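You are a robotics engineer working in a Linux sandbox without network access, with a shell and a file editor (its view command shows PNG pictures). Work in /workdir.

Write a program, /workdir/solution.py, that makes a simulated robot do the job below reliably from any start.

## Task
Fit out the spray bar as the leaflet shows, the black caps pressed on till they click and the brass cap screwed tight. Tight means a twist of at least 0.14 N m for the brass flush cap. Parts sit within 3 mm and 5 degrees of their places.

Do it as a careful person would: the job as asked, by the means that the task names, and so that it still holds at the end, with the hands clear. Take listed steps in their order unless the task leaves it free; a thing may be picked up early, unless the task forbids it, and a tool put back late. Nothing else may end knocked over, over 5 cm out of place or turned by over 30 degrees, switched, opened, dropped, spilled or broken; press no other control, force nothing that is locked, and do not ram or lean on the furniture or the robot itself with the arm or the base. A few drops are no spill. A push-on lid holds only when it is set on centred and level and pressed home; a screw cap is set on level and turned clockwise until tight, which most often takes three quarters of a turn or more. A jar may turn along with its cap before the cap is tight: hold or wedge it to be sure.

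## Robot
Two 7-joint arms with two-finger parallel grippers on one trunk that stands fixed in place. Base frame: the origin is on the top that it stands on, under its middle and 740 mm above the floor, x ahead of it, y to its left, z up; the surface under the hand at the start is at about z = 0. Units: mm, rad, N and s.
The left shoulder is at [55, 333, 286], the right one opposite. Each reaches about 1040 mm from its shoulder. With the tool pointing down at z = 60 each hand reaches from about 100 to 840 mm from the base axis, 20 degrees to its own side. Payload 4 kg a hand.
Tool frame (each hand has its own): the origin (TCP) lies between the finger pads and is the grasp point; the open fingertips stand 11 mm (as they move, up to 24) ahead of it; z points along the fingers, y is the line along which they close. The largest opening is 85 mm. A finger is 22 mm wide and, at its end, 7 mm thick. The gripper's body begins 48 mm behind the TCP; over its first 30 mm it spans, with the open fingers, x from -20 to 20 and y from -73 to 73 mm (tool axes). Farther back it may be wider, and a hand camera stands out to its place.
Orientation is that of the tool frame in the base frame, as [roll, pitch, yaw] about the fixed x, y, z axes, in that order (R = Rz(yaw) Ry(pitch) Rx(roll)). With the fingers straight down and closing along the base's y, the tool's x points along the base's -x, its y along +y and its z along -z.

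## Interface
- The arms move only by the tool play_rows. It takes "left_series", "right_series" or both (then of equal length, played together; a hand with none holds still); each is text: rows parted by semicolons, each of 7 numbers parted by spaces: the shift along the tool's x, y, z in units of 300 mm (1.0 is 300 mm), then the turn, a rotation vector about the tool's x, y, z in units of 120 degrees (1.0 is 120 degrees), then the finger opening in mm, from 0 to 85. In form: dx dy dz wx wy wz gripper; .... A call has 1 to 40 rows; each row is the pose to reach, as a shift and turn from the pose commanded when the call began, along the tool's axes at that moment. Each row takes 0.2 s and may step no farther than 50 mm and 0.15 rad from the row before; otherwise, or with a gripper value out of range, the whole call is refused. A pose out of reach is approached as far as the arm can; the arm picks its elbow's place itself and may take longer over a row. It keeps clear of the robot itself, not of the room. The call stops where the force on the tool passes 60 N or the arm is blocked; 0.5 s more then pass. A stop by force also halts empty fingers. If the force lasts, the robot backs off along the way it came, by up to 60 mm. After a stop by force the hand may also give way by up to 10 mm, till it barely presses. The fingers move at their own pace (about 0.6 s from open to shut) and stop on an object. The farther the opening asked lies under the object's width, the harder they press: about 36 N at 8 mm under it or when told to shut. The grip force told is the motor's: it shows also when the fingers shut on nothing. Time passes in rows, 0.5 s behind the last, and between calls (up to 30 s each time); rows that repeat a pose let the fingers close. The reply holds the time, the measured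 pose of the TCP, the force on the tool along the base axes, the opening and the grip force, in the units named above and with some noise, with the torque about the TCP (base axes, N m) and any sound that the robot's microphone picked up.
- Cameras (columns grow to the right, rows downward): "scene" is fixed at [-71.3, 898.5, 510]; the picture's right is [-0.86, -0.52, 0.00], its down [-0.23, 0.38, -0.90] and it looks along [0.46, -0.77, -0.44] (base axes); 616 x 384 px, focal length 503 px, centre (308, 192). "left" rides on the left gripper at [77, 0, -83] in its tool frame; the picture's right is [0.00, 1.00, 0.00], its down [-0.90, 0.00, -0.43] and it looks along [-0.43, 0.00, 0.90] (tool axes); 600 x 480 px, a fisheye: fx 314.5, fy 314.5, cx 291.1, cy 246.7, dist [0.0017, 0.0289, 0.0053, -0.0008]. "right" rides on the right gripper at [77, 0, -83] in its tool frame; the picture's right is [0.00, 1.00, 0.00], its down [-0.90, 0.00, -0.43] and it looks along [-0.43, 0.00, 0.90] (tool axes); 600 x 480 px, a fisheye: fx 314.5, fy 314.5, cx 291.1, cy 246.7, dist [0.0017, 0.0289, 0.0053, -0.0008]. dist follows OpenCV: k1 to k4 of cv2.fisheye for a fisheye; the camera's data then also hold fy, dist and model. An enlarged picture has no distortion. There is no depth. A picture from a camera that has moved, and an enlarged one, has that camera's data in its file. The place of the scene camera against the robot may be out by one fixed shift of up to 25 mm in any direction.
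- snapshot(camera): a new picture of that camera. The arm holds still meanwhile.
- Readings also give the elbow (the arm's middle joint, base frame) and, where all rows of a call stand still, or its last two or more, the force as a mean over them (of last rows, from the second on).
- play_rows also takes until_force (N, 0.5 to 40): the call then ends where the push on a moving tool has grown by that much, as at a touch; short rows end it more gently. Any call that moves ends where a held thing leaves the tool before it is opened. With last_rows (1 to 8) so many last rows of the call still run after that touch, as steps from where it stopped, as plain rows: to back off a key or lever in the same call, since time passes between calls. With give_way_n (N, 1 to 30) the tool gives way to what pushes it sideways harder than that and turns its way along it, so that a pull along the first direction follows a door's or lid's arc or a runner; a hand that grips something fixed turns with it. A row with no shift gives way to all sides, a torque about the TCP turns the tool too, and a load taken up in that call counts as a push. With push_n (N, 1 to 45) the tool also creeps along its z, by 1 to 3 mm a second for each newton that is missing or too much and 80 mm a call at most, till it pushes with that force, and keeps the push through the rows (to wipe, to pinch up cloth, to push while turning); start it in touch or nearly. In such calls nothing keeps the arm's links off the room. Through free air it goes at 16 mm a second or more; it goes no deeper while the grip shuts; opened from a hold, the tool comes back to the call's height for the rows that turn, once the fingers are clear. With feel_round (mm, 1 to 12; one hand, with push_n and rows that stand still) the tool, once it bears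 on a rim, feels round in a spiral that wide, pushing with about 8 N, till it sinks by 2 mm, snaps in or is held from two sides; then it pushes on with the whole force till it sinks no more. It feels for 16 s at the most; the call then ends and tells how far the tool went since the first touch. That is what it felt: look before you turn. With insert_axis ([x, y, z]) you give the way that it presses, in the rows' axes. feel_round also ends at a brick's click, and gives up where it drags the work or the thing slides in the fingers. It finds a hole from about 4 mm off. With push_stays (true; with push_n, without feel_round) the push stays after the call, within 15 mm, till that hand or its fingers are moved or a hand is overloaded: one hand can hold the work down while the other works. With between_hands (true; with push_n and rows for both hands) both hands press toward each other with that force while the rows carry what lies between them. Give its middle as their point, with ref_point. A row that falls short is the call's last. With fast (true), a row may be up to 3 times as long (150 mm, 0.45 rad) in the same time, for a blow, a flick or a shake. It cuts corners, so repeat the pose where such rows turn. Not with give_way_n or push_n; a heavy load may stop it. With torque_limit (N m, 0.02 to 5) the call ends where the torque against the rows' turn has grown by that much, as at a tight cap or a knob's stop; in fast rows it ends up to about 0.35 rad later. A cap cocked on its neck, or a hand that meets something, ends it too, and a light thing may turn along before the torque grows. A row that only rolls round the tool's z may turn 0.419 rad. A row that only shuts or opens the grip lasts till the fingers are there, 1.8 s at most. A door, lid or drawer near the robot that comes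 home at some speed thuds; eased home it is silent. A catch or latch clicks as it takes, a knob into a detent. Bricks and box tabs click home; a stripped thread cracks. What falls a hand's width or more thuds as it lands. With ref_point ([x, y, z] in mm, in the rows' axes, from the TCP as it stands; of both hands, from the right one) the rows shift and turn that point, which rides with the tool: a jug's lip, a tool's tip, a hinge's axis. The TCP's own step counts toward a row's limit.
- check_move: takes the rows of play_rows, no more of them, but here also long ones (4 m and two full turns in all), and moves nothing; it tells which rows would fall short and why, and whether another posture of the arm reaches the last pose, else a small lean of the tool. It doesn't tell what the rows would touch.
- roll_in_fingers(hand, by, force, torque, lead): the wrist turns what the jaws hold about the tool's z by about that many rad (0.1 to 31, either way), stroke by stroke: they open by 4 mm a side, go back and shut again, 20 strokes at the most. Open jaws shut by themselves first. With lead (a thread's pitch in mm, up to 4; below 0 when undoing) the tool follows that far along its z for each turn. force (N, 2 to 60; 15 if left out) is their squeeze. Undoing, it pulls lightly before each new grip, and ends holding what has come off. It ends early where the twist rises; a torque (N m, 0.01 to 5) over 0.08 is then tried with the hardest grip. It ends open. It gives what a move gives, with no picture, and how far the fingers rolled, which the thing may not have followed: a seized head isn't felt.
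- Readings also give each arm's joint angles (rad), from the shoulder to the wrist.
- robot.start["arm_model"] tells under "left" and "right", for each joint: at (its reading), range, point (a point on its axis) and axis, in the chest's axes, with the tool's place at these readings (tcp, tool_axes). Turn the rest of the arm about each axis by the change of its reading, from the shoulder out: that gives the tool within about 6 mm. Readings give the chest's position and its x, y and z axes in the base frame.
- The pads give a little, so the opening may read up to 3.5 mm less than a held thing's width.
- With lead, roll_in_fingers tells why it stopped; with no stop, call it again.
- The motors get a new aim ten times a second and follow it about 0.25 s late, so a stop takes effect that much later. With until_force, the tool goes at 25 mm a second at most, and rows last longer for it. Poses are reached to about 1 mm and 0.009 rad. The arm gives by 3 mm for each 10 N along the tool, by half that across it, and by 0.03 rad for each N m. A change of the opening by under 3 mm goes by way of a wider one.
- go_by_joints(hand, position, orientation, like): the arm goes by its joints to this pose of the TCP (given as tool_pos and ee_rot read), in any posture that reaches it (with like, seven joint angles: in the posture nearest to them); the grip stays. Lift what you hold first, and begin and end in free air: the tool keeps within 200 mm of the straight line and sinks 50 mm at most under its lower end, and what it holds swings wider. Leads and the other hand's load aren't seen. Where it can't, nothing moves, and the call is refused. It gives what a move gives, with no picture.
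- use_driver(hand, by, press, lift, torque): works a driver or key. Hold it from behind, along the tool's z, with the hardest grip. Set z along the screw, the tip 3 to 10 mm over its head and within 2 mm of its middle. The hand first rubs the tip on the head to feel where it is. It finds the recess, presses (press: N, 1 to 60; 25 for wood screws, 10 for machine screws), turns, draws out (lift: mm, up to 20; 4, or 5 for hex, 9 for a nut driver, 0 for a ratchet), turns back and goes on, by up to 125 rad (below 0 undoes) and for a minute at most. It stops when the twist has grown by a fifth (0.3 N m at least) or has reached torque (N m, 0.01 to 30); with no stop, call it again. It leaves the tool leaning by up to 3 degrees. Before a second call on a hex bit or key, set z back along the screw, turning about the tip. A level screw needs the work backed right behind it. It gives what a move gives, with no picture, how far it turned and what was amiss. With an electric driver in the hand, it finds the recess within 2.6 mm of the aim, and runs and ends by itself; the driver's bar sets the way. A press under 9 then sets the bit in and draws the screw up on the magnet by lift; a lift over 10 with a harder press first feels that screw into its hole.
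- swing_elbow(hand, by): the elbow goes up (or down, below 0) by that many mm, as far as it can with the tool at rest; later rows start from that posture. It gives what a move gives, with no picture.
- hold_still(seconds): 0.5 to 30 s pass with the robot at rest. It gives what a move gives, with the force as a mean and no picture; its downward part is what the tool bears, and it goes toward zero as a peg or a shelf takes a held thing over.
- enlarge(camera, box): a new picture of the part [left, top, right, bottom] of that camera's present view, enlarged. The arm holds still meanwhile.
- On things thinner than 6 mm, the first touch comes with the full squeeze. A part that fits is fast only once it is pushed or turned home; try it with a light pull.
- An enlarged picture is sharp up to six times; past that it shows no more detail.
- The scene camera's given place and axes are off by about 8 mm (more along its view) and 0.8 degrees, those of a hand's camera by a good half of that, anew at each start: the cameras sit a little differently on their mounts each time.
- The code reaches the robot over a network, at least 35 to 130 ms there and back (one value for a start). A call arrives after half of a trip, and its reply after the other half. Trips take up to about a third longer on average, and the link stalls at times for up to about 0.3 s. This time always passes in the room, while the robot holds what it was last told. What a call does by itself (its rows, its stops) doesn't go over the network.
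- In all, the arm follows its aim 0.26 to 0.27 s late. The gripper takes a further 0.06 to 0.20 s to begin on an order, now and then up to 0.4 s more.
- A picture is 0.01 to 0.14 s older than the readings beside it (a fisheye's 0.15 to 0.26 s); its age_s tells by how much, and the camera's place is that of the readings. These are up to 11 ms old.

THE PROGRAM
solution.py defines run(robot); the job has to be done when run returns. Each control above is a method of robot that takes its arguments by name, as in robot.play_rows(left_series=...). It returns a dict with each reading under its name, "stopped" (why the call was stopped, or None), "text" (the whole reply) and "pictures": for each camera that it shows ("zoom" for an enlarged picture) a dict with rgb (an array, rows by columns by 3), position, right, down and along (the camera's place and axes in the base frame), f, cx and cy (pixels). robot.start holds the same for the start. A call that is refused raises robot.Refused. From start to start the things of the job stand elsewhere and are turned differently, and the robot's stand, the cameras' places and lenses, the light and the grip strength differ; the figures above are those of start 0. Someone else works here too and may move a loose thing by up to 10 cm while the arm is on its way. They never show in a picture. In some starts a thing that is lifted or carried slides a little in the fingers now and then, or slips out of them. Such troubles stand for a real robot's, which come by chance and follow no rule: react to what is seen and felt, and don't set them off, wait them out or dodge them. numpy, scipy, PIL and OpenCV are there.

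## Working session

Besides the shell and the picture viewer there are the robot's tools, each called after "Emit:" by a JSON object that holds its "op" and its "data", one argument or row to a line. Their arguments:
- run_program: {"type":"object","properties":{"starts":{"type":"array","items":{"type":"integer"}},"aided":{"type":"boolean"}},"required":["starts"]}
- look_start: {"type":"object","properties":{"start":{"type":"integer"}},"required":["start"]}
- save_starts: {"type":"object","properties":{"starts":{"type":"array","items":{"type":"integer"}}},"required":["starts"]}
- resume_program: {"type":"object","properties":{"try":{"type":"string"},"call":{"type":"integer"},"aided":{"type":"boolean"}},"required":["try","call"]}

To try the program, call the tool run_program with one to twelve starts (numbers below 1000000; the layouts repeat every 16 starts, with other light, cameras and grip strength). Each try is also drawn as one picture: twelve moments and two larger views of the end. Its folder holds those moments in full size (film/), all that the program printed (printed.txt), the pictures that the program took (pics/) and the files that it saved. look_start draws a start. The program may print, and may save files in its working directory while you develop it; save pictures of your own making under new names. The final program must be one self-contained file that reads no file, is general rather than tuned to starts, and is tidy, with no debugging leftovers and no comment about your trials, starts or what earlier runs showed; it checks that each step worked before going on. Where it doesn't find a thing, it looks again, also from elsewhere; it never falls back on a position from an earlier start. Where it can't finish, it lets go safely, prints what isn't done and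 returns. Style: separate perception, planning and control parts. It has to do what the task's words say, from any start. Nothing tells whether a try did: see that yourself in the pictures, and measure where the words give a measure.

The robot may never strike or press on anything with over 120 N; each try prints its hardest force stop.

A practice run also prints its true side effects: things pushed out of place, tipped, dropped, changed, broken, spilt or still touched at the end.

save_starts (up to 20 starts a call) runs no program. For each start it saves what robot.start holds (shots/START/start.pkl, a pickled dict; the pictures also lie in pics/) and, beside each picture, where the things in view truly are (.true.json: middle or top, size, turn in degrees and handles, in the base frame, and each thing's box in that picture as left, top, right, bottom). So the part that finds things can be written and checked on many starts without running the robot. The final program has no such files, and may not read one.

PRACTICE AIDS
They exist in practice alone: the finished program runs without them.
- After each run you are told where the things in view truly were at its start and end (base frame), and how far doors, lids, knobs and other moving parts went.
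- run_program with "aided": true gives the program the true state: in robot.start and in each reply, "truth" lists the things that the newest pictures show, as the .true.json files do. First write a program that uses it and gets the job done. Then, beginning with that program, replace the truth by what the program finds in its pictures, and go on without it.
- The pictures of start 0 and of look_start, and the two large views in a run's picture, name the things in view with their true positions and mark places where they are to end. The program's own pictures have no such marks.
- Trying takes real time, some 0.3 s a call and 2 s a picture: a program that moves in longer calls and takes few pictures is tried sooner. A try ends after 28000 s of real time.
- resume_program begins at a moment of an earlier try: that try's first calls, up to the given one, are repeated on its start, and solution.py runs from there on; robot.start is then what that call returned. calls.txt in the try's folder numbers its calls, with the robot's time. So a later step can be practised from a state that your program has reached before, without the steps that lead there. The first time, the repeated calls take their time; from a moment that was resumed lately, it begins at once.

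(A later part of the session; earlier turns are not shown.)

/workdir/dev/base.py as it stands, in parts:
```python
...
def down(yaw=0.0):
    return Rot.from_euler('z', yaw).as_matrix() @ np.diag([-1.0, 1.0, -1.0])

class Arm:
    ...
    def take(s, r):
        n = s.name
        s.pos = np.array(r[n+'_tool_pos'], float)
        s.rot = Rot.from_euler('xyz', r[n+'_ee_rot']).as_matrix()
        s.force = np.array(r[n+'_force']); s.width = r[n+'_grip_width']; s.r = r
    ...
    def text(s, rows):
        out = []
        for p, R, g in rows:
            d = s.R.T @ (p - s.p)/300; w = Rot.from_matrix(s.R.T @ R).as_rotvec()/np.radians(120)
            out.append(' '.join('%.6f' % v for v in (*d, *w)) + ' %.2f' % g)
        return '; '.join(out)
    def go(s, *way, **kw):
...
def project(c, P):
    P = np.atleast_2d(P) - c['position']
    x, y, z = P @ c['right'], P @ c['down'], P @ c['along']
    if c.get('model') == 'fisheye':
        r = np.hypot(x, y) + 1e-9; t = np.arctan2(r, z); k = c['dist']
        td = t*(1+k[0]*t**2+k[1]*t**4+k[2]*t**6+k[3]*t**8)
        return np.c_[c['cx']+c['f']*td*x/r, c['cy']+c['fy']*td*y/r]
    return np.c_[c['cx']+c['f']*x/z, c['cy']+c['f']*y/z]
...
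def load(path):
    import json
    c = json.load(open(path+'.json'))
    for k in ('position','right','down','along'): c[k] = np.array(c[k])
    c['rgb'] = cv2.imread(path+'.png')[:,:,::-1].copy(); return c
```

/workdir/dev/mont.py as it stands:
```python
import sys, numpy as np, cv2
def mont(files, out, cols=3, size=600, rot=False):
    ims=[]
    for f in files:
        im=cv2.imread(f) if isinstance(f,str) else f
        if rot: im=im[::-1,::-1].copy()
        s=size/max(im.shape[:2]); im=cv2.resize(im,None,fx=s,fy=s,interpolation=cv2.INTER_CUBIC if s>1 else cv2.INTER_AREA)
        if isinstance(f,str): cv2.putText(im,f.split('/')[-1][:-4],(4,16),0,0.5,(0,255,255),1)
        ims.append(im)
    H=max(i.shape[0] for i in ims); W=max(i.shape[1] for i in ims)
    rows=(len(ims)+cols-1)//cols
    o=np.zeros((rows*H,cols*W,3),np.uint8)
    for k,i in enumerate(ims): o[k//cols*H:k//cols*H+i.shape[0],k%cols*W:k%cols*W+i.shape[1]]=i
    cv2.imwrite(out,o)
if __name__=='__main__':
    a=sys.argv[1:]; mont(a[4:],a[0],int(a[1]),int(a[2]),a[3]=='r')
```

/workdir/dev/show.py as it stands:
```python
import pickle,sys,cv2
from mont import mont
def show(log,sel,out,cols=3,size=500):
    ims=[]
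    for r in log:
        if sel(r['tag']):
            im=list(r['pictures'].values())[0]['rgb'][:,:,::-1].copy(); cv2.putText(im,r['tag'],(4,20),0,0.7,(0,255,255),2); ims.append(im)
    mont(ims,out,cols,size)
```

```bash
cd /workdir
cat > dev/e3.py <<'EOF'
def run(robot):
    L, R = Arm(robot,'left'), Arm(robot,'right')
    L.go(([350,520,330],down(0.8)))
    R.go(([300,-150,200],down(-1.57)))
    def chk(A,P,yaw,lean,full=False):
        Rm=down(np.radians(yaw))@Rot.from_euler('y',np.radians(lean)).as_matrix()
        p=np.array(P,float)-Rm[:,2]*15
        r=robot.check_move(**{A.name+'_series':A.text([(p-Rm[:,2]*60+[0,0,60],Rm,40),(p-Rm[:,2]*50,Rm,40),(p,Rm,40)])})
        if full: print(r)
        print(A.name,P,yaw,lean,r['text'][:420].replace('\n',' | '))
    chk(R,[300,-150,20],-90,0,True)
    chk(R,[169,-228,20],-90,0,True)
    for yaw in (0,-180): chk(R,[169,-228,20],yaw,0)
    for yaw,lean in ((0,0),(-180,0),(-90,0),(0,20)): chk(R,[184,27,20],yaw,lean)
    for yaw,lean in ((-180,0),(-180,-20),(-180,-40),(-210,-20),(-210,-40),(-90,0),(-90,30)): chk(R,[53,-79,20],yaw,lean)
    R.go(([350,-520,330],down(-0.8)))
    L.go(([300,150,200],down(1.57)))
    for yaw,lean in ((180,0),(180,-20),(180,-40),(150,-20),(150,-40),(120,-40)): chk(L,[53,-79,20],yaw,lean)
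    for yaw,lean in ((180,0),(90,0),(0,0)): chk(L,[169,-228,20],yaw,lean)
    robot.snapshot(camera='scene')
    L.go(([260,0,250],down(np.pi)))
    robot.snapshot(camera='left')
    L.go(([230,100,200],down(np.pi*1.2)))
    robot.snapshot(camera='left')
    robot.snapshot(camera='scene')
EOF
cat dev/base.py dev/e3.py > solution.py
```

```text
(no output)
```

Emit:
{"op": "run_program", "data": {
  "starts": [7],
  "aided": true
}}

```text
start 7: the program ran to its end; ended at 13 s after 34 calls; force stops 0; side effects: none; picture: runs/004_start7/film.png
truly, at the start (base frame, mm): nozzle strainer middle [451.0, 618.0, 15.0], turned 18.0 degrees; red nozzle tip middle [317.0, -397.0, 13.0], turned -179.0 degrees; nozzle strainer middle [260.0, 421.0, 15.0], turned 150.0 degrees; blue nozzle tip middle [251.0, -309.0, 13.0], turned -111.0 degrees; nozzle strainer middle [188.0, 258.0, 15.0], turned 6.0 degrees; yellow nozzle tip middle [369.0, 90.0, 13.0], turned 158.0 degrees; nozzle strainer middle [95.0, 227.0, 15.0], turned -120.0 degrees; blue nozzle tip middle [131.0, 181.0, 13.0], turned -69.0 degrees; nozzle strainer middle [371.0, 357.0, 9.0], turned 47.0 degrees; red nozzle tip middle [53.0, -79.0, 13.0], turned 9.0 degrees; quick cap middle [362.0, 159.0, 13.0], turned 56.0 degrees; quick cap middle [301.0, 108.0, 13.0], turned 168.0 degrees; quick cap middle [315.0, 325.0, 13.0], turned -111.0 degrees; quick cap middle [192.0, 167.0, 13.0], turned -39.0 degrees; quick cap middle [280.0, -104.0, 13.0], turned -146.0 degrees; brass flush cap middle [570.0, -154.0, 11.0], turned 152.0 degrees
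truly, at the end (base frame, mm): nozzle strainer middle [451.0, 618.0, 15.0], turned 18.0 degrees; red nozzle tip middle [317.0, -397.0, 13.0], turned -179.0 degrees; nozzle strainer middle [260.0, 421.0, 15.0], turned 150.0 degrees; blue nozzle tip middle [251.0, -309.0, 13.0], turned -111.0 degrees; nozzle strainer middle [188.0, 258.0, 15.0], turned 6.0 degrees; yellow nozzle tip middle [369.0, 90.0, 13.0], turned 158.0 degrees; nozzle strainer middle [95.0, 227.0, 15.0], turned -120.0 degrees; blue nozzle tip middle [131.0, 181.0, 13.0], turned -69.0 degrees; nozzle strainer middle [371.0, 357.0, 9.0], turned 47.0 degrees; quick cap middle [362.0, 159.0, 13.0], turned 56.0 degrees; quick cap middle [301.0, 108.0, 13.0], turned 168.0 degrees; quick cap middle [315.0, 325.0, 13.0], turned -111.0 degrees; quick cap middle [192.0, 167.0, 13.0], turned -39.0 degrees; quick cap middle [280.0, -104.0, 13.0], turned -146.0 degrees; brass flush cap middle [570.0, -154.0, 11.0], turned 152.0 degrees; strainer holder middle [411.0, 394.0, 12.0], turned -98.0 degrees
aches the last pose from here; it does with the tool turned by [-0.209, -0.087, 0.122] rad about the base axes)
right [53, -79, 20] -90 0 every row is in reach
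right [53, -79, 20] -90 30 right hand would fall short: row 1, 2, 3 (row 1: joint 4 at its end (1 is at the shoulder); short by 122.0 mm and 0.244 rad; no clear posture reaches the last pose from here; it does with the tool turned by [-0.367, -0.314, -0.192] rad about the base axes)
left [53, -79, 20] 180 0 left hand would fall short: row 1, 2, 3 (row 1: joint 6, 7 at its end (1 is at the shoulder); short by 337.0 mm and 1.571 rad; another posture of the arm reaches the last pose)
left [53, -79, 20] 180 -20 left hand would fall short: row 1, 2, 3 (row 1: joint 6, 7 at its end (1 is at the shoulder); short by 321.0 mm and 1.588 rad; another posture of the arm reaches the last pose)
left [53, -79, 20] 180 -40 left hand would fall short: row 1, 2, 3 (row 1: joint 6, 7 at its end (1 is at the shoulder); short by 308.0 mm and 1.693 rad; another posture of the arm reaches the last pose)
left [53, -79, 20] 150 -20 left hand would fall short: row 1, 2, 3 (row 1: joint 6, 7 at its end (1 is at the shoulder); short by 331.0 mm and 1.1 rad; no clear posture reaches the last pose from here; it does with the tool turned by [-0.175, -0.192, 0.0] rad about the base axes)
left [53, -79, 20] 150 -40 left hand would fall short: row 1, 2, 3 (row 1: joint 6, 7 at its end (1 is at the shoulder); short by 330.0 mm and 1.239 rad; no clear posture reaches the last pose from here; it does with the tool turned by [-0.227, -0.035, 0.122] rad about the base axes)
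left [53, -79, 20] 120 -40 left hand would fall short: row 1, 2, 3 (row 1: joint 6, 7 at its end (1 is at the shoulder); short by 352.0 mm and 0.855 rad; no clear posture reaches the last pose from here; it does with the tool turned by [-0.244, -0.07, 0.0] rad about the base axes)
left [169, -228, 20] 180 0 left hand would fall short: row 1, 2, 3 (row 1: joint 6, 7 at its end (1 is at the shoulder); short by 401.0 mm and 1.571 rad; another posture of the arm reaches the last pose)
left [169, -228, 20] 90 0 left hand would fall short: row 1, 2, 3 (row 1: joint 6, 7 at its end (1 is at the shoulder); short by 397.0 mm and 0.0 rad; another posture of the arm reaches the last pose)
left [169, -228, 20] 0 0 left hand would fall short: row 1, 2, 3 (row 1: the arm would meet the robot's body; short by 219.0 mm and 0.855 rad; another posture of the arm reaches the last pose)
```

```bash
cd /workdir; head -c 6000 runs/004*/printed.txt | cut -c1-600; ls runs/004*/pics
```

```text
{'stopped': None, 'text': 'every row is in reach', 'every row is in reach': '', 'truth': [{'name': 'nozzle strainer', 'centre': [451.0, 618.0, 15.0], 'size': [20.0, 20.0, 29.0], 'yaw': 18.0, 'tilt': 0, 'foot_top_z': [0.0, 29.0]}, {'name': 'red nozzle tip', 'centre': [317.0, -397.0, 13.0], 'size': [20.0, 20.0, 26.0], 'yaw': -179.0, 'tilt': 0, 'foot_top_z': [0.0, 26.0]}, {'name': 'nozzle strainer', 'centre': [260.0, 421.0, 15.0], 'size': [20.0, 20.0, 29.0], 'yaw': 150.0, 'tilt': 0, 'foot_top_z': [0.0, 29.0]}, {'name': 'blue nozzle tip', 'centre': [251.0, -309.0, 13.0], 'size': [20.0, 20.0, 26.0]
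right [300, -150, 20] -90 0 every row is in reach
{'stopped': None, 'text': 'right hand would fall short: row 1, 2, 3 (row 1: joint 4 at its end (1 is at the shoulder); short by 9.0 mm and 0.0 rad; no clear posture reaches the last pose from here; it does with the tool turned by [-0.192, 0.192, 0.0] rad about the base axes)', 'right hand would fall short': 'row 1, 2, 3 (row 1: joint 4 at its end (1 is at the shoulder); short by 9.0 mm and 0.0 rad; no clear posture reaches the last pose from here; it does with the tool turned by [-0.192, 0.192, 0.0] rad about the base axes)', 'truth': [{'name': 'nozzle strainer', 'centre': [451.0, 618.0, 15.0]
right [169, -228, 20] -90 0 right hand would fall short: row 1, 2, 3 (row 1: joint 4 at its end (1 is at the shoulder); short by 9.0 mm and 0.0 rad; no clear posture reaches the last pose from here; it does with the tool turned by [-0.192, 0.192, 0.0] rad about the base axes)
right [169, -228, 20] 0 0 right hand would fall short: row 2, 3 (row 2: joint 4 at its end (1 is at the shoulder); short by 71.0 mm and 0.0 rad; no clear posture reaches the last pose from here; it does with the tool turned by [-0.192, 0.192, 0.0] rad about the base axes)
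right [169, -228, 20] -180 0 right hand would fall short: row 2, 3 (row 2: joint 4 at its end (1 is at the shoulder); short by 71.0 mm and 0.0 rad; no clear posture reaches the last pose from here; it does with the tool turned by [-0.192, 0.192, 0.0] rad about the base axes)
right 
000_left.json
000_left.png
000_right.json
000_right.png
000_scene.json
000_scene.png
031_scene.json
031_scene.png
033_left.json
033_left.png
035_left.json
035_left.png
036_scene.json
036_scene.png
```

```bash
cd /workdir; grep -v "^{" runs/004*/printed.txt | sed -n 5,14p | cut -c1-330; P=runs/004_start7/pics; python3 dev/mont.py view/a.png 2 700 n $P/031_scene.png $P/033_left.png $P/035_left.png $P/036_scene.png
```

```text
right [184, 27, 20] 0 0 every row is in reach
right [184, 27, 20] -180 0 every row is in reach
right [184, 27, 20] -90 0 every row is in reach
right [184, 27, 20] 0 20 every row is in reach
right [53, -79, 20] -180 0 right hand would fall short: row 3 (row 3: the arm would meet the robot's body; short by 23.0 mm and 0.0 rad; no clear posture reaches the last pose from here)
right [53, -79, 20] -180 -20 every row is in reach
right [53, -79, 20] -180 -40 every row is in reach
right [53, -79, 20] -210 -20 right hand would fall short: row 2, 3 (row 2: joint 4 at its end (1 is at the shoulder); short by 19.0 mm and 0.0 rad; no clear posture reaches the last pose from here; it does with the tool turned by [-0.122, -0.227, 0.0] rad about the base axes)
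right [53, -79, 20] -210 -40 right hand would fall short: row 3 (row 3: joint 4 at its end (1 is at the shoulder); short by 43.0 mm and 0.0 rad; no clear posture reaches the last pose from here; it does with the tool turned by [-0.209, -0.087, 0.122] rad about the base axes)
right [53, -79, 20] -90 0 every row is in reach
```

View /workdir/view/a.png

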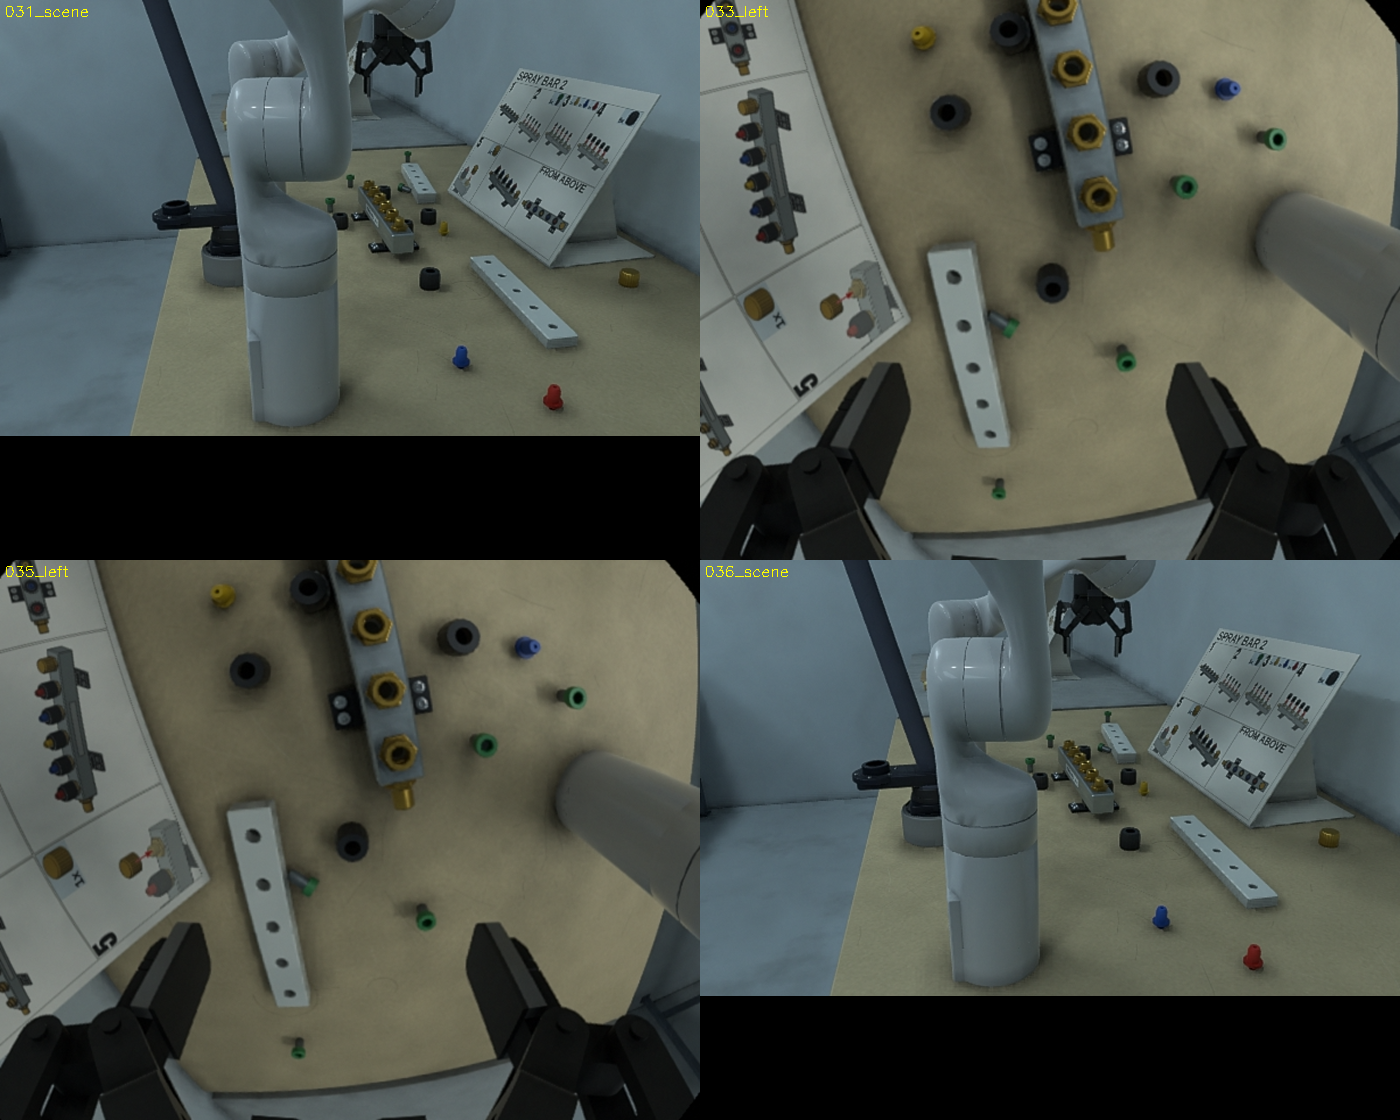

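```bash
cd /workdir
cat > dev/e4.py <<'EOF'
exec(open('/dev/null').read()) if False else None
LOG=[]
ARMS={}
def shot(robot, name, tag, P=None, half=50):
    A=ARMS[name]
    if P is None: r = robot.snapshot(camera=name)
    else:
        Rm = A.rot
        c = dict(robot.start['pictures'][name]); c['position']=A.pos+Rm@[77,0,-83]
        c['right'],c['down'],c['along']=Rm@[0,1,0],Rm@[-.903,0,-.43],Rm@[-.43,0,.903]
        u,v = project(c,np.array(P,float))[0]
        u=np.clip(u,half,600-half); v=np.clip(v,half,480-half)
        r = robot.enlarge(camera=name, box=[int(u-half),int(v-half),int(u+half),int(v+half)])
    r['tag']=tag; r['hand']=name; r['pos']=A.pos.copy(); r['rot']=A.rot.copy(); r['width']=A.width; LOG.append(r); return r
def say(tag,A,r):
    extra={k:v for k,v in r.items() if not k.startswith(('left_','right_','chest','text','truth','pictures','right joints','left joints')) and v is not None}
    print(tag,A.pos,np.round(Rot.from_matrix(A.rot@A.R.T).as_rotvec(),3),A.force,r[A.name+'_wrist_torque'],A.width,r[A.name+'_grip_force'],extra)
def mv(A,*way,**kw):
    A.p,A.R=A.pos.copy(),A.rot.copy(); return A.go(*way,**kw)
def exact(A,p,R=None,n=2):
    R=A.R if R is None else R
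    for i in range(n): r=mv(A,(p,R)); print('   exact',np.round(A.pos-p,1),np.round(Rot.from_matrix(A.rot@R.T).as_rotvec(),3))
def truth(r,P):
    for t in r.get('truth',[]):
        if np.hypot(*(np.array(t['centre'][:2])-P[:2]))<15: print('   truth',t['name'],t['centre'],t['tilt'],t['yaw'],t['foot_top_z'])
def run(robot):
    L, R = Arm(robot,'left'), Arm(robot,'right'); ARMS.update(left=L,right=R)
    for A,s in ((L,1),(R,-1)):
        r=robot.go_by_joints(hand=A.name,position=[380,s*330,320],orientation=list(Rot.from_matrix(down(s*np.pi/2)).as_euler('xyz')),like=[0,.3,0,1.5,0,1.3,1.57]); A.take(r); print(r['text'] if s>0 else '')
        A.p,A.R=A.pos,A.rot
    Rl = down(np.pi/2) @ Rot.from_euler('y',np.pi/2).as_matrix()
    mv(L,([330,330,250],Rl)); print(L.r['left_joint angles'])
    G=down(-np.pi/2)
    port=np.array([315.1,57.9]); flush=np.array([315.8,-34.1])
    for name,P,z,w,Q,zs in (('strainer',[425,-21],42.5,20,port,63.3+23.5),('tip',[273,-230],35,13,port,73.3+29),('cap',[357,-72],32,30,port,53+32),('brass',[184,27],29,27,flush,53+29)):
        Rg=down(-np.pi) if name=='cap' else G
        mv(R,([*P,170],Rg,w+14),([*P,z+30],Rg,None,30)); exact(R,[*P,z+30],Rg,1)
        shot(robot,'right',name+'_over',[*P,15],55)
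        exact(R,[*P,z],Rg,2)
        r=R.go((None,None,0)); say('shut',R,r)
        shot(robot,'right',name+'_shut',[*P,15],55)
        mv(R,([*P,170],),([330,0,290],G))
        shot(robot,'right',name+'_held',[330,0,270],55)
        if name in ('cap','brass'):
            mv(L,([330,90,198],Rl))
            shot(robot,'left',name+'_side',[330,0,275],50)
            mv(R,([330,0,290],Rot.from_euler('x',1.0).as_matrix()@G))
            shot(robot,'left',name+'_under',[330,15,280],50)
            mv(L,([330,330,250],Rl))
        mv(R,([*Q,200],G),([*Q,zs+35],G)); exact(R,[*Q,zs+35],G,2)
        shot(robot,'right',name+'_above',[*Q,zs],70)
        exact(R,[*Q,zs+20],G,2)
        for dz in ((10,5,2,0,-2,-4) if name!='brass' else (10,5,2,0)):
            r=R.go(([*(R.p[:2]),zs+dz],None,None,3),until_force=8 if name!='cap' else 40); say(name+' %d'%dz,R,r)
            if r['stopped']: break
        truth(shot(robot,'right',name+'_down',[*Q,zs-20],60),Q)
        if name=='brass':
            for i in range(3):
                r=robot.roll_in_fingers(hand='right',by=12,force=20,torque=0.2,lead=1.5); R.take(r); say('roll',R,r); print(r['text'][:300], '...', r['text'][-400:])
                truth(shot(robot,'right',name+'_roll',[*Q,zs-20],60),Q)
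                if r['stopped']: break
        R.p,R.R=R.pos.copy(),R.rot.copy()
        r=R.go((None,None,w+12)); say('open',R,r)
        mv(R,([*Q,170],))
        truth(shot(robot,'right',name+'_done',[*Q,70],60),Q)
    pickle.dump(LOG,open('log.pkl','wb'))
EOF
sed -i 1d dev/e4.py; cat dev/base.py dev/e4.py > solution.py
```

```text
(no output)
```

Emit:
{"op": "run_program", "data": {
  "starts": [8],
  "aided": true
}}

```text
start 8: the program ran to its end; ended at 215 s after 115 calls; force stops 0; side effects: none; picture: runs/005_start8/film.png
truly, at the start (base frame, mm): nozzle strainer middle [557.0, 468.0, 15.0], turned 102.0 degrees; red nozzle tip middle [378.0, -419.0, 13.0], turned 29.0 degrees; nozzle strainer middle [551.0, 372.0, 15.0], turned -172.0 degrees; blue nozzle tip middle [346.0, -370.0, 13.0], turned 4.0 degrees; nozzle strainer middle [146.0, 330.0, 15.0], turned -116.0 degrees; yellow nozzle tip middle [266.0, 94.0, 13.0], turned 152.0 degrees; nozzle strainer middle [425.0, -21.0, 15.0], turned -153.0 degrees; blue nozzle tip middle [273.0, -230.0, 13.0], turned 130.0 degrees; nozzle strainer middle [430.0, 73.0, 15.0], turned 79.0 degrees; red nozzle tip middle [603.0, -145.0, 13.0], turned -82.0 degrees; quick cap middle [192.0, 89.0, 13.0], turned -60.0 degrees; quick cap middle [127.0, 273.0, 13.0], turned -106.0 degrees; quick cap middle [238.0, 187.0, 13.0], turned 91.0 degrees; quick cap middle [357.0, -72.0, 13.0], turned 153.0 degrees; quick cap middle [169.0, -228.0, 13.0], turned -57.0 degrees; brass flush cap middle [184.0, 27.0, 11.0], turned 157.0 degrees
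truly, at the end (base frame, mm): nozzle strainer middle [557.0, 468.0, 15.0], turned 102.0 degrees; red nozzle tip middle [378.0, -419.0, 13.0], turned 29.0 degrees; nozzle strainer middle [551.0, 372.0, 15.0], turned -172.0 degrees; blue nozzle tip middle [346.0, -370.0, 13.0], turned 4.0 degrees; nozzle strainer middle [146.0, 330.0, 15.0], turned -116.0 degrees; yellow nozzle tip middle [266.0, 94.0, 13.0], turned 152.0 degrees; nozzle strainer middle [315.0, 57.0, 59.0], turned -153.0 degrees; blue nozzle tip middle [315.0, 58.0, 79.0], turned 129.0 degrees; nozzle strainer middle [430.0, 73.0, 15.0], turned 79.0 degrees; quick cap middle [192.0, 89.0, 13.0], turned -60.0 degrees; quick cap middle [127.0, 273.0, 13.0], turned -106.0 degrees; quick cap middle [238.0, 187.0, 13.0], turned 91.0 degrees; quick cap middle [315.0, 57.0, 67.0], turned -109.0 degrees; quick cap middle [169.0, -228.0, 13.0], turned -57.0 degrees; brass flush cap middle [315.0, -35.0, 65.0], turned 161.0 degrees; strainer holder middle [435.0, 380.0, 12.0], turned -90.0 degrees
 -0.01] 26.9 25.6 {'t': 119.5}
brass 5 [315.1 -35.7  87.8] [-0.    -0.002 -0.004] [-4.2 -2.1  4.1] [-0.04, 0.04, 0.0] 26.9 26.1 {'t': 120.5}
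brass 2 [315.1 -35.7  87.8] [-0.    -0.002 -0.004] [-3.4 -4.2 11. ] [-0.1, 0.07, -0.03] 26.9 26.4 {'t': 121.4}
brass 0 [315.1 -35.7  87.7] [-0.    -0.004 -0.004] [-3.9 -4.7 12.8] [-0.05, 0.1, -0.02] 26.9 26.0 {'t': 122.3}
   truth brass flush cap [315.0, -35.0, 69.0] 0 157.0 [59.0, 80.0]
roll [314.8 -34.7  83.1] [ 0.012 -0.01  -2.575] [ 0.2  0.1 -0.7] [-0.02, 0.04, -0.05] 40.8 0.0 {'t': 170.9, 'fingers rolled': 12.008, 'strokes': 5}
t: 170.9
left_tool_pos: [331.8, 328.8, 250.6]
left_ee_rot: [-3.073, -1.564, -1.634]
left_force: [0.4, -0.6, -0.1]
left_mean force: [-0.03, 0.02, -0.01]
left_wrist_torque: [0.05, 0.02, -0.02]
left_grip_width: 85.2
left_grip_force: 0.0
left_joint angles: [-1.326, 1.047, -0.714, 1.969, -0.529, 1.428, 2 ... .004]
right_force: [0.2, 0.1, -0.7]
right_mean force: [-0.08, 0.09, 0.19]
right_wrist_torque: [-0.02, 0.04, -0.05]
right_grip_width: 40.8
right_grip_force: 0.0
right_joint angles: [1.147, 0.538, 0.387, 2.025, -0.314, 0.632, -1.557]
right_elbow: [154.3, -135.6, 645.1]
chest position: [-0.0, 0.0, 285.7]
chest axes: [[1.0, 0.0, 0.0], [0.0, 1.0, 0.0], [0.0, 0.0, 1.0]]
fingers rolled: 12.008
strokes: 5
   truth brass flush cap [315.0, -35.0, 66.0] 0 -162.0 [56.0, 77.0]
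roll [314.9 -34.7  81.8] [ 0.01  -0.017 -2.154] [ 0.6  0.6 -0.7] [0.02, -0.04, -0.03] 40.8 0.1 {'stopped': 'the twist at the wrist rose to the torque asked for', 't': 212.3, 'fingers rolled': 6.632, 'strokes': 5}
t: 212.3
left_tool_pos: [331.8, 328.8, 250.6]
left_ee_rot: [-3.073, -1.564, -1.634]
left_force: [-0.1, 0.2, 0.5]
left_mean force: [-0.02, -0.18, 0.04]
left_wrist_torque: [0.01, 0.01, -0.03]
left_grip_width: 85.2
left_grip_force: 0.0
left_joint angles: [-1.326, 1.049, -0.714, 1.969, -0.529, 1.428, 2. ...  0.01, -0.09]
right_wrist_torque: [0.02, -0.04, -0.03]
right_grip_width: 40.8
right_grip_force: 0.1
right_joint angles: [1.058, 0.529, 0.262, 2.019, -0.199, 0.614, -1.251]
right_elbow: [169.8, -146.4, 649.2]
chest position: [-0.0, 0.0, 285.7]
chest axes: [[1.0, 0.0, 0.0], [0.0, 1.0, 0.0], [0.0, 0.0, 1.0]]
fingers rolled: 6.632
strokes: 5
stopped: the twist at the wrist rose to the torque asked for
   truth brass flush cap [315.0, -35.0, 65.0] 0 161.0 [54.0, 75.0]
open [314.9 -34.7  81.7] [0. 0. 0.] [ 0.8 -0.3 -0.3] [-0.01, 0.02, 0.03] 38.7 0.1 {'t': 213.9}
   truth brass flush cap [315.0, -35.0, 65.0] 0 161.0 [54.0, 75.0]
```

```bash
cd /workdir; cat runs/005*/printed.txt | cut -c1-420 | head -105 | grep -v "^left_\|^right_\|^chest"
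```

```text
t: 3.9

[-0.942, 0.89, -0.124, 1.977, -0.709, 1.719, 2.889]
   exact [ 0.6 -0.4 -0.1] [-0.003 -0.    -0.002]
   exact [-0.5  1.9 -0.5] [ 0.005 -0.001  0.007]
   exact [-0.9 -0.5  0.7] [-0.004 -0.003 -0.004]
shut [425.4 -21.6  43.4] [-0.003 -0.002 -0.002] [-0.4  0.7  0.6] [0.02, 0.01, 0.04] 19.8 25.6 {'t': 17.9}
   exact [1.  0.  0.8] [ 0.     0.002 -0.004]
   exact [-0.1  0.1  0.1] [ 0.    -0.007  0.007]
   exact [-0.7  0.1 -1.1] [ 0.     0.002 -0.004]
   exact [0.4 0.4 0.5] [ 0.002  0.002 -0.002]
strainer 10 [315.4  57.3  97.3] [-0.005  0.005 -0.004] [-0.9 -4.   1.7] [-0.13, 0.06, -0.01] 19.8 25.8 {'t': 27.3}
strainer 5 [315.3  57.3  91.9] [-0.002  0.004 -0.003] [ 0.  -1.9  0.1] [-0.08, 0.02, -0.02] 19.8 25.9 {'t': 28.6}
strainer 2 [315.2  57.2  89.9] [-0.003  0.004 -0.002] [-1.9 -3.6  1.6] [-0.07, -0.01, -0.04] 19.8 25.5 {'t': 29.5}
strainer 0 [315.2  57.3  88. ] [-0.002  0.002 -0.004] [-1.8 -2.4  1.1] [-0.07, -0.01, 0.0] 19.8 25.7 {'t': 30.4}
strainer -2 [315.3  57.3  87.9] [-0.002  0.006 -0.003] [-1.2 -3.7  7.5] [-0.13, 0.14, -0.03] 19.8 26.2 {'t': 31.2}
strainer -4 [315.3  57.3  87.9] [-0.004  0.006 -0.002] [-3.  -5.2  9.4] [-0.12, 0.17, 0.02] 19.8 26.2 {'t': 32.2}
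   truth nozzle strainer [315.0, 58.0, 59.0] 1 -153.0 [44.0, 74.0]
open [315.2  57.3  87.8] [0. 0. 0.] [-0.4  0.  -0.6] [-0.02, 0.0, 0.0] 31.7 0.0 {'t': 33.8}
   truth nozzle strainer [315.0, 58.0, 59.0] 0 -153.0 [44.0, 73.0]
   exact [0.1 0.1 0.3] [-0.004  0.004  0.   ]
   exact [ 0.  -0.9  0.1] [ 0.003 -0.002  0.002]
   exact [0.  0.2 0.3] [ 0.003 -0.004  0.002]
shut [ 273.  -229.9   35.2] [ 0.003 -0.004  0.002] [-1.   0.   0.7] [0.0, -0.02, -0.01] 13.2 25.9 {'t': 43.0}
   exact [-0.3  0.1  1.1] [ 0.002 -0.002  0.   ]
   exact [ 0.   0.  -1.4] [-0.008  0.009  0.   ]
   exact [-0.5 -1.3 -0.3] [ 0.    -0.002  0.002]
   exact [-0.2  0.1 -0.4] [ 0.002 -0.001 -0.009]
tip 10 [314.1  58.4 111.7] [-0.    -0.001 -0.009] [ 0.9  0.  -0.3] [0.0, -0.01, -0.02] 13.2 25.8 {'t': 52.7}
tip 5 [315.3  58.2 107. ] [-0.    -0.001 -0.009] [-0.6 -0.2  0.9] [0.01, 0.03, -0.01] 13.2 25.2 {'t': 53.8}
tip 2 [315.1  58.3 105. ] [ 0.002 -0.002 -0.009] [-0.2  0.1 -1.3] [0.01, -0.01, -0.02] 13.2 25.9 {'t': 54.6}
tip 0 [315.3  58.5 103. ] [ 0.002 -0.002 -0.009] [-0.2 -0.9  0.1] [0.0, -0.02, -0.02] 13.2 25.7 {'t': 55.5}
tip -2 [314.7  58.7 101.8] [ 0.002 -0.004 -0.009] [ 0.6 -0.7  1. ] [0.01, -0.05, 0.01] 13.2 26.3 {'t': 56.4}
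tip -4 [314.6  58.7 101.7] [ 0.002 -0.002 -0.009] [ 0.4 -1.5  5.9] [-0.03, 0.0, 0.0] 13.2 25.7 {'t': 57.3}
   truth nozzle strainer [315.0, 58.0, 59.0] 0 -153.0 [44.0, 73.0]
   truth blue nozzle tip [315.0, 58.0, 79.0] 0 129.0 [66.0, 92.0]
open [314.3  58.5 101.7] [-0.002  0.002  0.   ] [-0.3 -0.3 -0.6] [0.02, 0.0, -0.01] 24.5 0.0 {'t': 59.1}
   truth nozzle strainer [315.0, 57.0, 59.0] 0 -153.0 [44.0, 73.0]
   truth blue nozzle tip [314.0, 58.0, 79.0] 0 129.0 [67.0, 92.0]
   exact [-0.5  0.4  0.4] [ 0.002  0.003 -0.002]
   exact [ 0.7  0.6 -1.3] [-0.002  0.002 -0.002]
   exact [ 0.3 -0.6  0.4] [-0.002 -0.002 -0.002]
shut [357.3 -72.6  32.3] [-0.002 -0.002 -0.002] [-0.2 -0.1  0.1] [0.03, 0.02, 0.0] 30.6 26.2 {'t': 68.8}
   exact [ 0.2 -0.3 -0.8] [ 0. -0.  0.]
   exact [ 0.2 -0.2  0.3] [ 0. -0.  0.]
   exact [0.1 0.1 0.2] [ 0. -0.  0.]
   exact [-0.5  1.   0.6] [ 0. -0.  0.]
cap 10 [315.1  58.5  95.2] [ 0. -0.  0.] [ 0.1 -0.1  1.4] [-0.02, 0.02, 0.02] 29.3 25.6 {'t': 87.6}
cap 5 [315.1  58.3  89.1] [ 0. -0.  0.] [ 0.9 -0.2 -0.2] [0.02, -0.02, -0.02] 29.3 26.2 {'t': 88.7}
cap 2 [315.3  58.1  87.6] [ 0. -0.  0.] [-0.2 -1.2  4. ] [-0.04, 0.01, 0.0] 29.3 26.0 {'t': 89.7}
cap 0 [315.3  58.3  87.5] [-0.002 -0.     0.   ] [-1.  -2.9  6.9] [-0.09, 0.01, 0.0] 29.3 26.1 {'t': 90.6}
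cap -2 [315.3  58.3  87.4] [-0.004  0.001  0.   ] [-1.8 -3.5  9.3] [-0.12, 0.03, 0.0] 29.3 25.6 {'t': 91.5}
cap -4 [315.   57.9  86.4] [ 0.     0.    -0.002] [-1.6 -3.3 11.3] [-0.05, 0.02, -0.03] 29.3 26.1 {'t': 92.4, 'heard': 'snap'}
   truth nozzle strainer [315.0, 57.0, 59.0] 0 -153.0 [44.0, 73.0]
   truth blue nozzle tip [315.0, 58.0, 79.0] 0 129.0 [67.0, 92.0]
   truth quick cap [315.0, 57.0, 67.0] 0 -109.0 [54.0, 80.0]
open [314.9  57.9  86.3] [0. 0. 0.] [-0.4 -1.2  0.2] [-0.01, 0.0, -0.02] 41.3 0.1 {'t': 94.2}
   truth nozzle strainer [315.0, 57.0, 59.0] 0 -153.0 [44.0, 73.0]
   truth blue nozzle tip [315.0, 58.0, 79.0] 0 129.0 [67.0, 92.0]
   truth quick cap [315.0, 57.0, 67.0] 0 -109.0 [54.0, 80.0]
   exact [0.2 0.5 1. ] [-0.002 -0.004 -0.003]
   exact [-0.5  1.1 -0.2] [ 0.004 -0.     0.003]
   exact [-0.3 -0.7  0. ] [ 0.004 -0.002  0.001]
shut [183.7  26.4  29.1] [ 0.004 -0.002  0.001] [0.4 0.2 0.6] [0.01, 0.01, -0.03] 26.9 25.3 {'t': 102.2}
   exact [ 0.4  0.2 -0.5] [ 0.002 -0.006  0.005]
   exact [ 0.4  0.5 -0.6] [ 0.002  0.005 -0.004]
   exact [-0.4 -0.2 -0.3] [-0.007  0.004  0.005]
   exact [ 0.3 -0.3  0.4] [ 0.004 -0.006 -0.004]
brass 10 [315.3 -35.4  91.2] [-0.    -0.001 -0.002] [-3.3 -0.9  0.1] [-0.01, 0.08, -0.01] 26.9 25.6 {'t': 119.5}
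brass 5 [315.1 -35.7  87.8] [-0.    -0.002 -0.004] [-4.2 -2.1  4.1] [-0.04, 0.04, 0.0] 26.9 26.1 {'t': 120.5}
brass 2 [315.1 -35.7  87.8] [-0.    -0.002 -0.004] [-3.4 -4.2 11. ] [-0.1, 0.07, -0.03] 26.9 26.4 {'t': 121.4}
brass 0 [315.1 -35.7  87.7] [-0.    -0.004 -0.004] [-3.9 -4.7 12.8] [-0.05, 0.1, -0.02] 26.9 26.0 {'t': 122.3}
   truth brass flush cap [315.0, -35.0, 69.0] 0 157.0 [59.0, 80.0]
roll [314.8 -34.7  83.1] [ 0.012 -0.01  -2.575] [ 0.2  0.1 -0.7] [-0.02, 0.04, -0.05] 40.8 0.0 {'t': 170.9, 'fingers rolled': 12.008, 'strokes': 5}
t: 170.9
```

```bash
cd /workdir
cd dev; python3 -c "
from show import *
L=pickle.load(open('../runs/005_start8/log.pkl','rb'))
show(L,lambda t:t in 'cap_over cap_shut cap_held cap_side cap_under cap_above cap_done brass_over brass_held brass_side brass_under brass_above brass_done strainer_done tip_done'.split() ,'../view/a.png',5,380)
import numpy as np
for r in L[::3]:
    c=list(r['pictures'].values())[0]; R=r['rot']; print(r['hand'],np.round(R.T@(c['position']-r['pos']),1),np.round(R.T@c['along'],3))
"
```

```text
right [ 77.5   0.2 -82.6] [-0.43   0.     0.903]
right [ 77.7   0.1 -82.3] [-0.43  -0.001  0.903]
right [ 77.4   0.4 -82.2] [-0.429 -0.     0.903]
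right [ 77.5   0.4 -82.4] [-0.43   0.001  0.903]
right [ 77.1  -0.5 -81.9] [-0.43   0.001  0.903]
left [ 77.1   0.5 -82.6] [-0.432 -0.002  0.902]
right [ 77.4   0.1 -82.2] [-0.43   0.002  0.903]
right [ 77.6   0.1 -82.5] [-0.43   0.     0.903]
left [ 77.1   0.2 -82.6] [-0.431 -0.003  0.902]
right [ 76.5  -0.5 -82.3] [-0.431 -0.     0.902]
```

View /workdir/view/a.png

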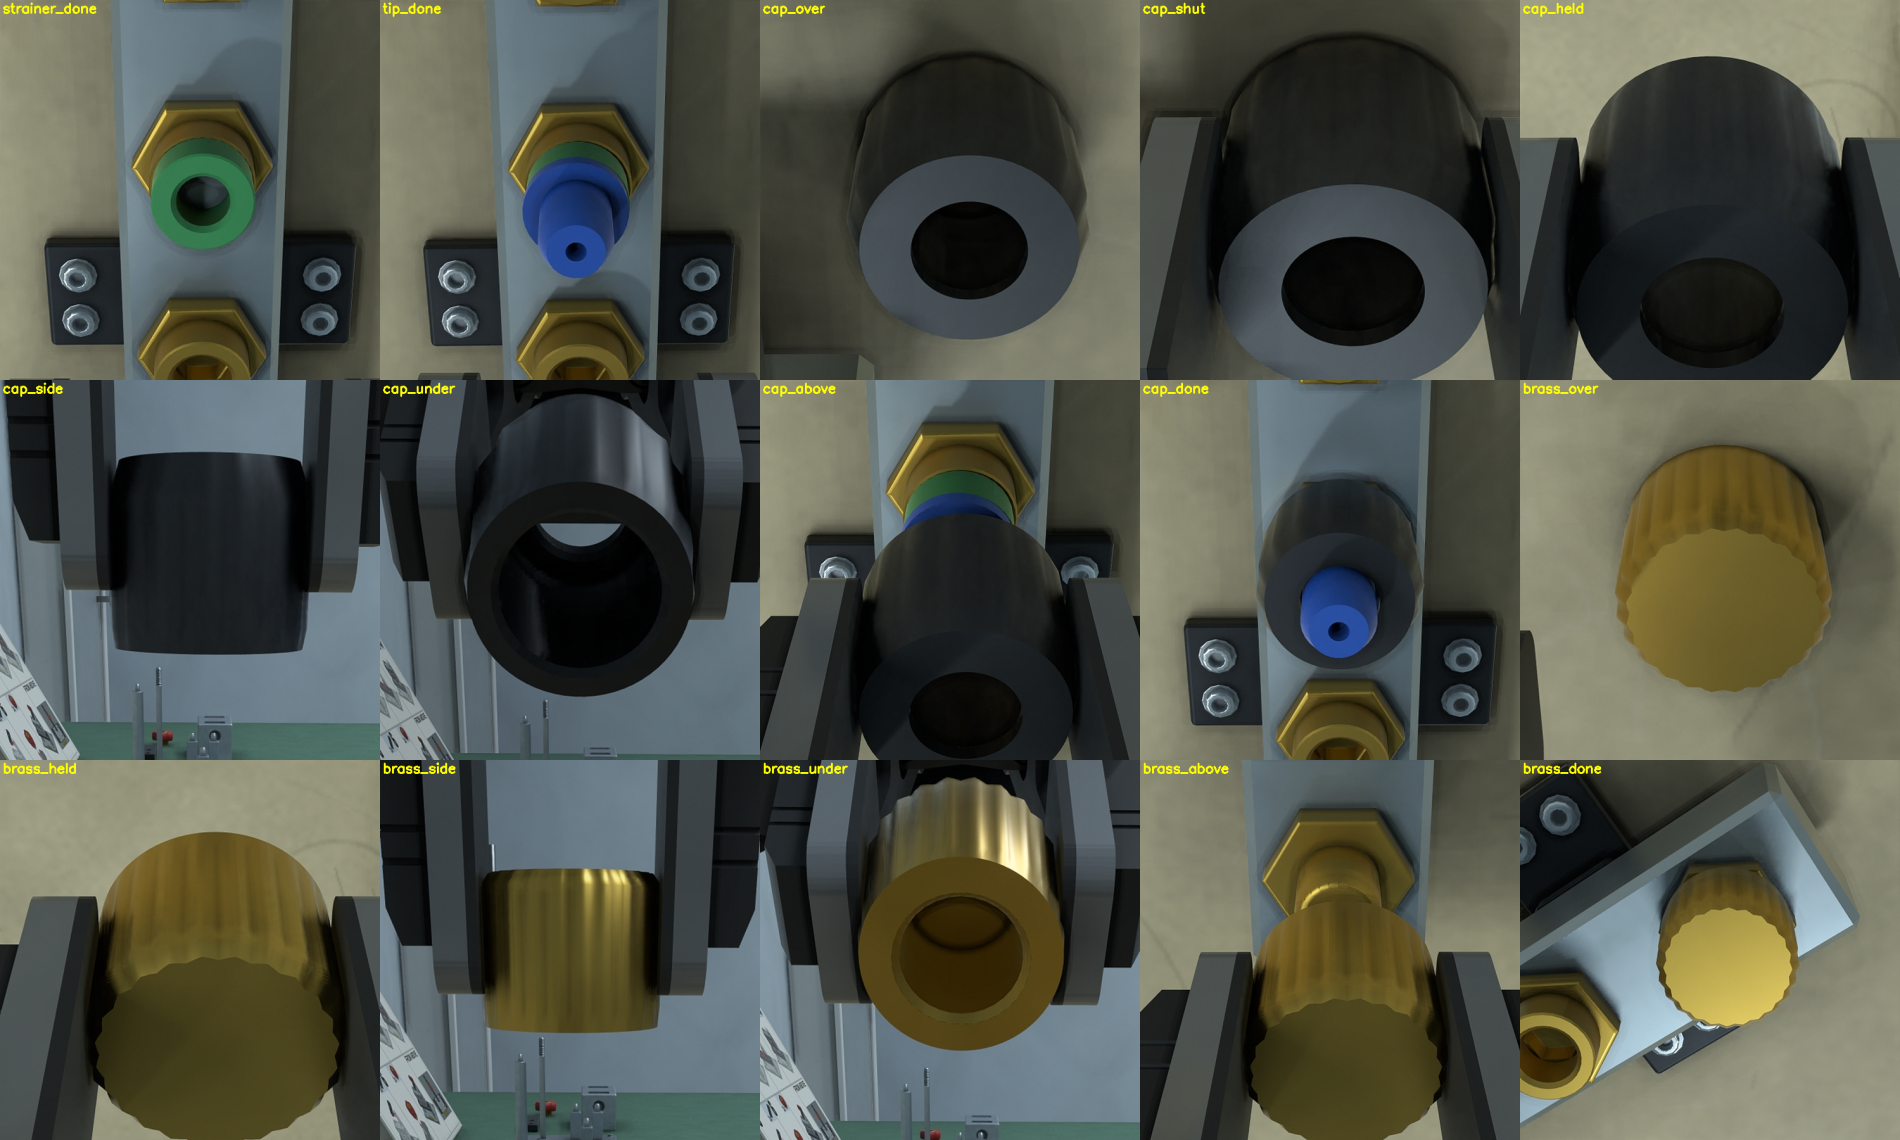

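Emit:
{"op": "save_starts", "data": {
  "starts": [16,17,18,19,20,21,22,23,24,25,26,27,28,29,30,31,32,33,34,35]
}}

```text
shots/16: start.pkl, pics/000_scene.true.json, pics/000_right.true.json, pics/000_left.true.json
shots/17: start.pkl, pics/000_scene.true.json, pics/000_right.true.json, pics/000_left.true.json
shots/18: start.pkl, pics/000_scene.true.json, pics/000_right.true.json, pics/000_left.true.json
shots/19: start.pkl, pics/000_scene.true.json, pics/000_right.true.json, pics/000_left.true.json
shots/20: start.pkl, pics/000_scene.true.json, pics/000_right.true.json, pics/000_left.true.json
shots/21: start.pkl, pics/000_scene.true.json, pics/000_right.true.json, pics/000_left.true.json
shots/22: start.pkl, pics/000_scene.true.json, pics/000_right.true.json, pics/000_left.true.json
shots/23: start.pkl, pics/000_scene.true.json, pics/000_right.true.json, pics/000_left.true.json
shots/24: start.pkl, pics/000_scene.true.json, pics/000_right.true.json, pics/000_left.true.json
shots/25: start.pkl, pics/000_scene.true.json, pics/000_right.true.json, pics/000_left.true.json
shots/26: start.pkl, pics/000_scene.true.json, pics/000_right.true.json, pics/000_left.true.json
shots/27: start.pkl, pics/000_scene.true.json, pics/000_right.true.json, pics/000_left.true.json
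shots/28: start.pkl, pics/000_scene.true.json, pics/000_right.true.json, pics/000_left.true.json
shots/29: start.pkl, pics/000_scene.true.json, pics/000_right.true.json, pics/000_left.true.json
shots/30: start.pkl, pics/000_scene.true.json, pics/000_right.true.json, pics/000_left.true.json
shots/31: start.pkl, pics/000_scene.true.json, pics/000_right.true.json, pics/000_left.true.json
shots/32: start.pkl, pics/000_scene.true.json, pics/000_right.true.json, pics/000_left.true.json
shots/33: start.pkl, pics/000_scene.true.json, pics/000_right.true.json, pics/000_left.true.json
shots/34: start.pkl, pics/000_scene.true.json, pics/000_right.true.json, pics/000_left.true.json
shots/35: start.pkl, pics/000_scene.true.json, pics/000_right.true.json, pics/000_left.true.json
```

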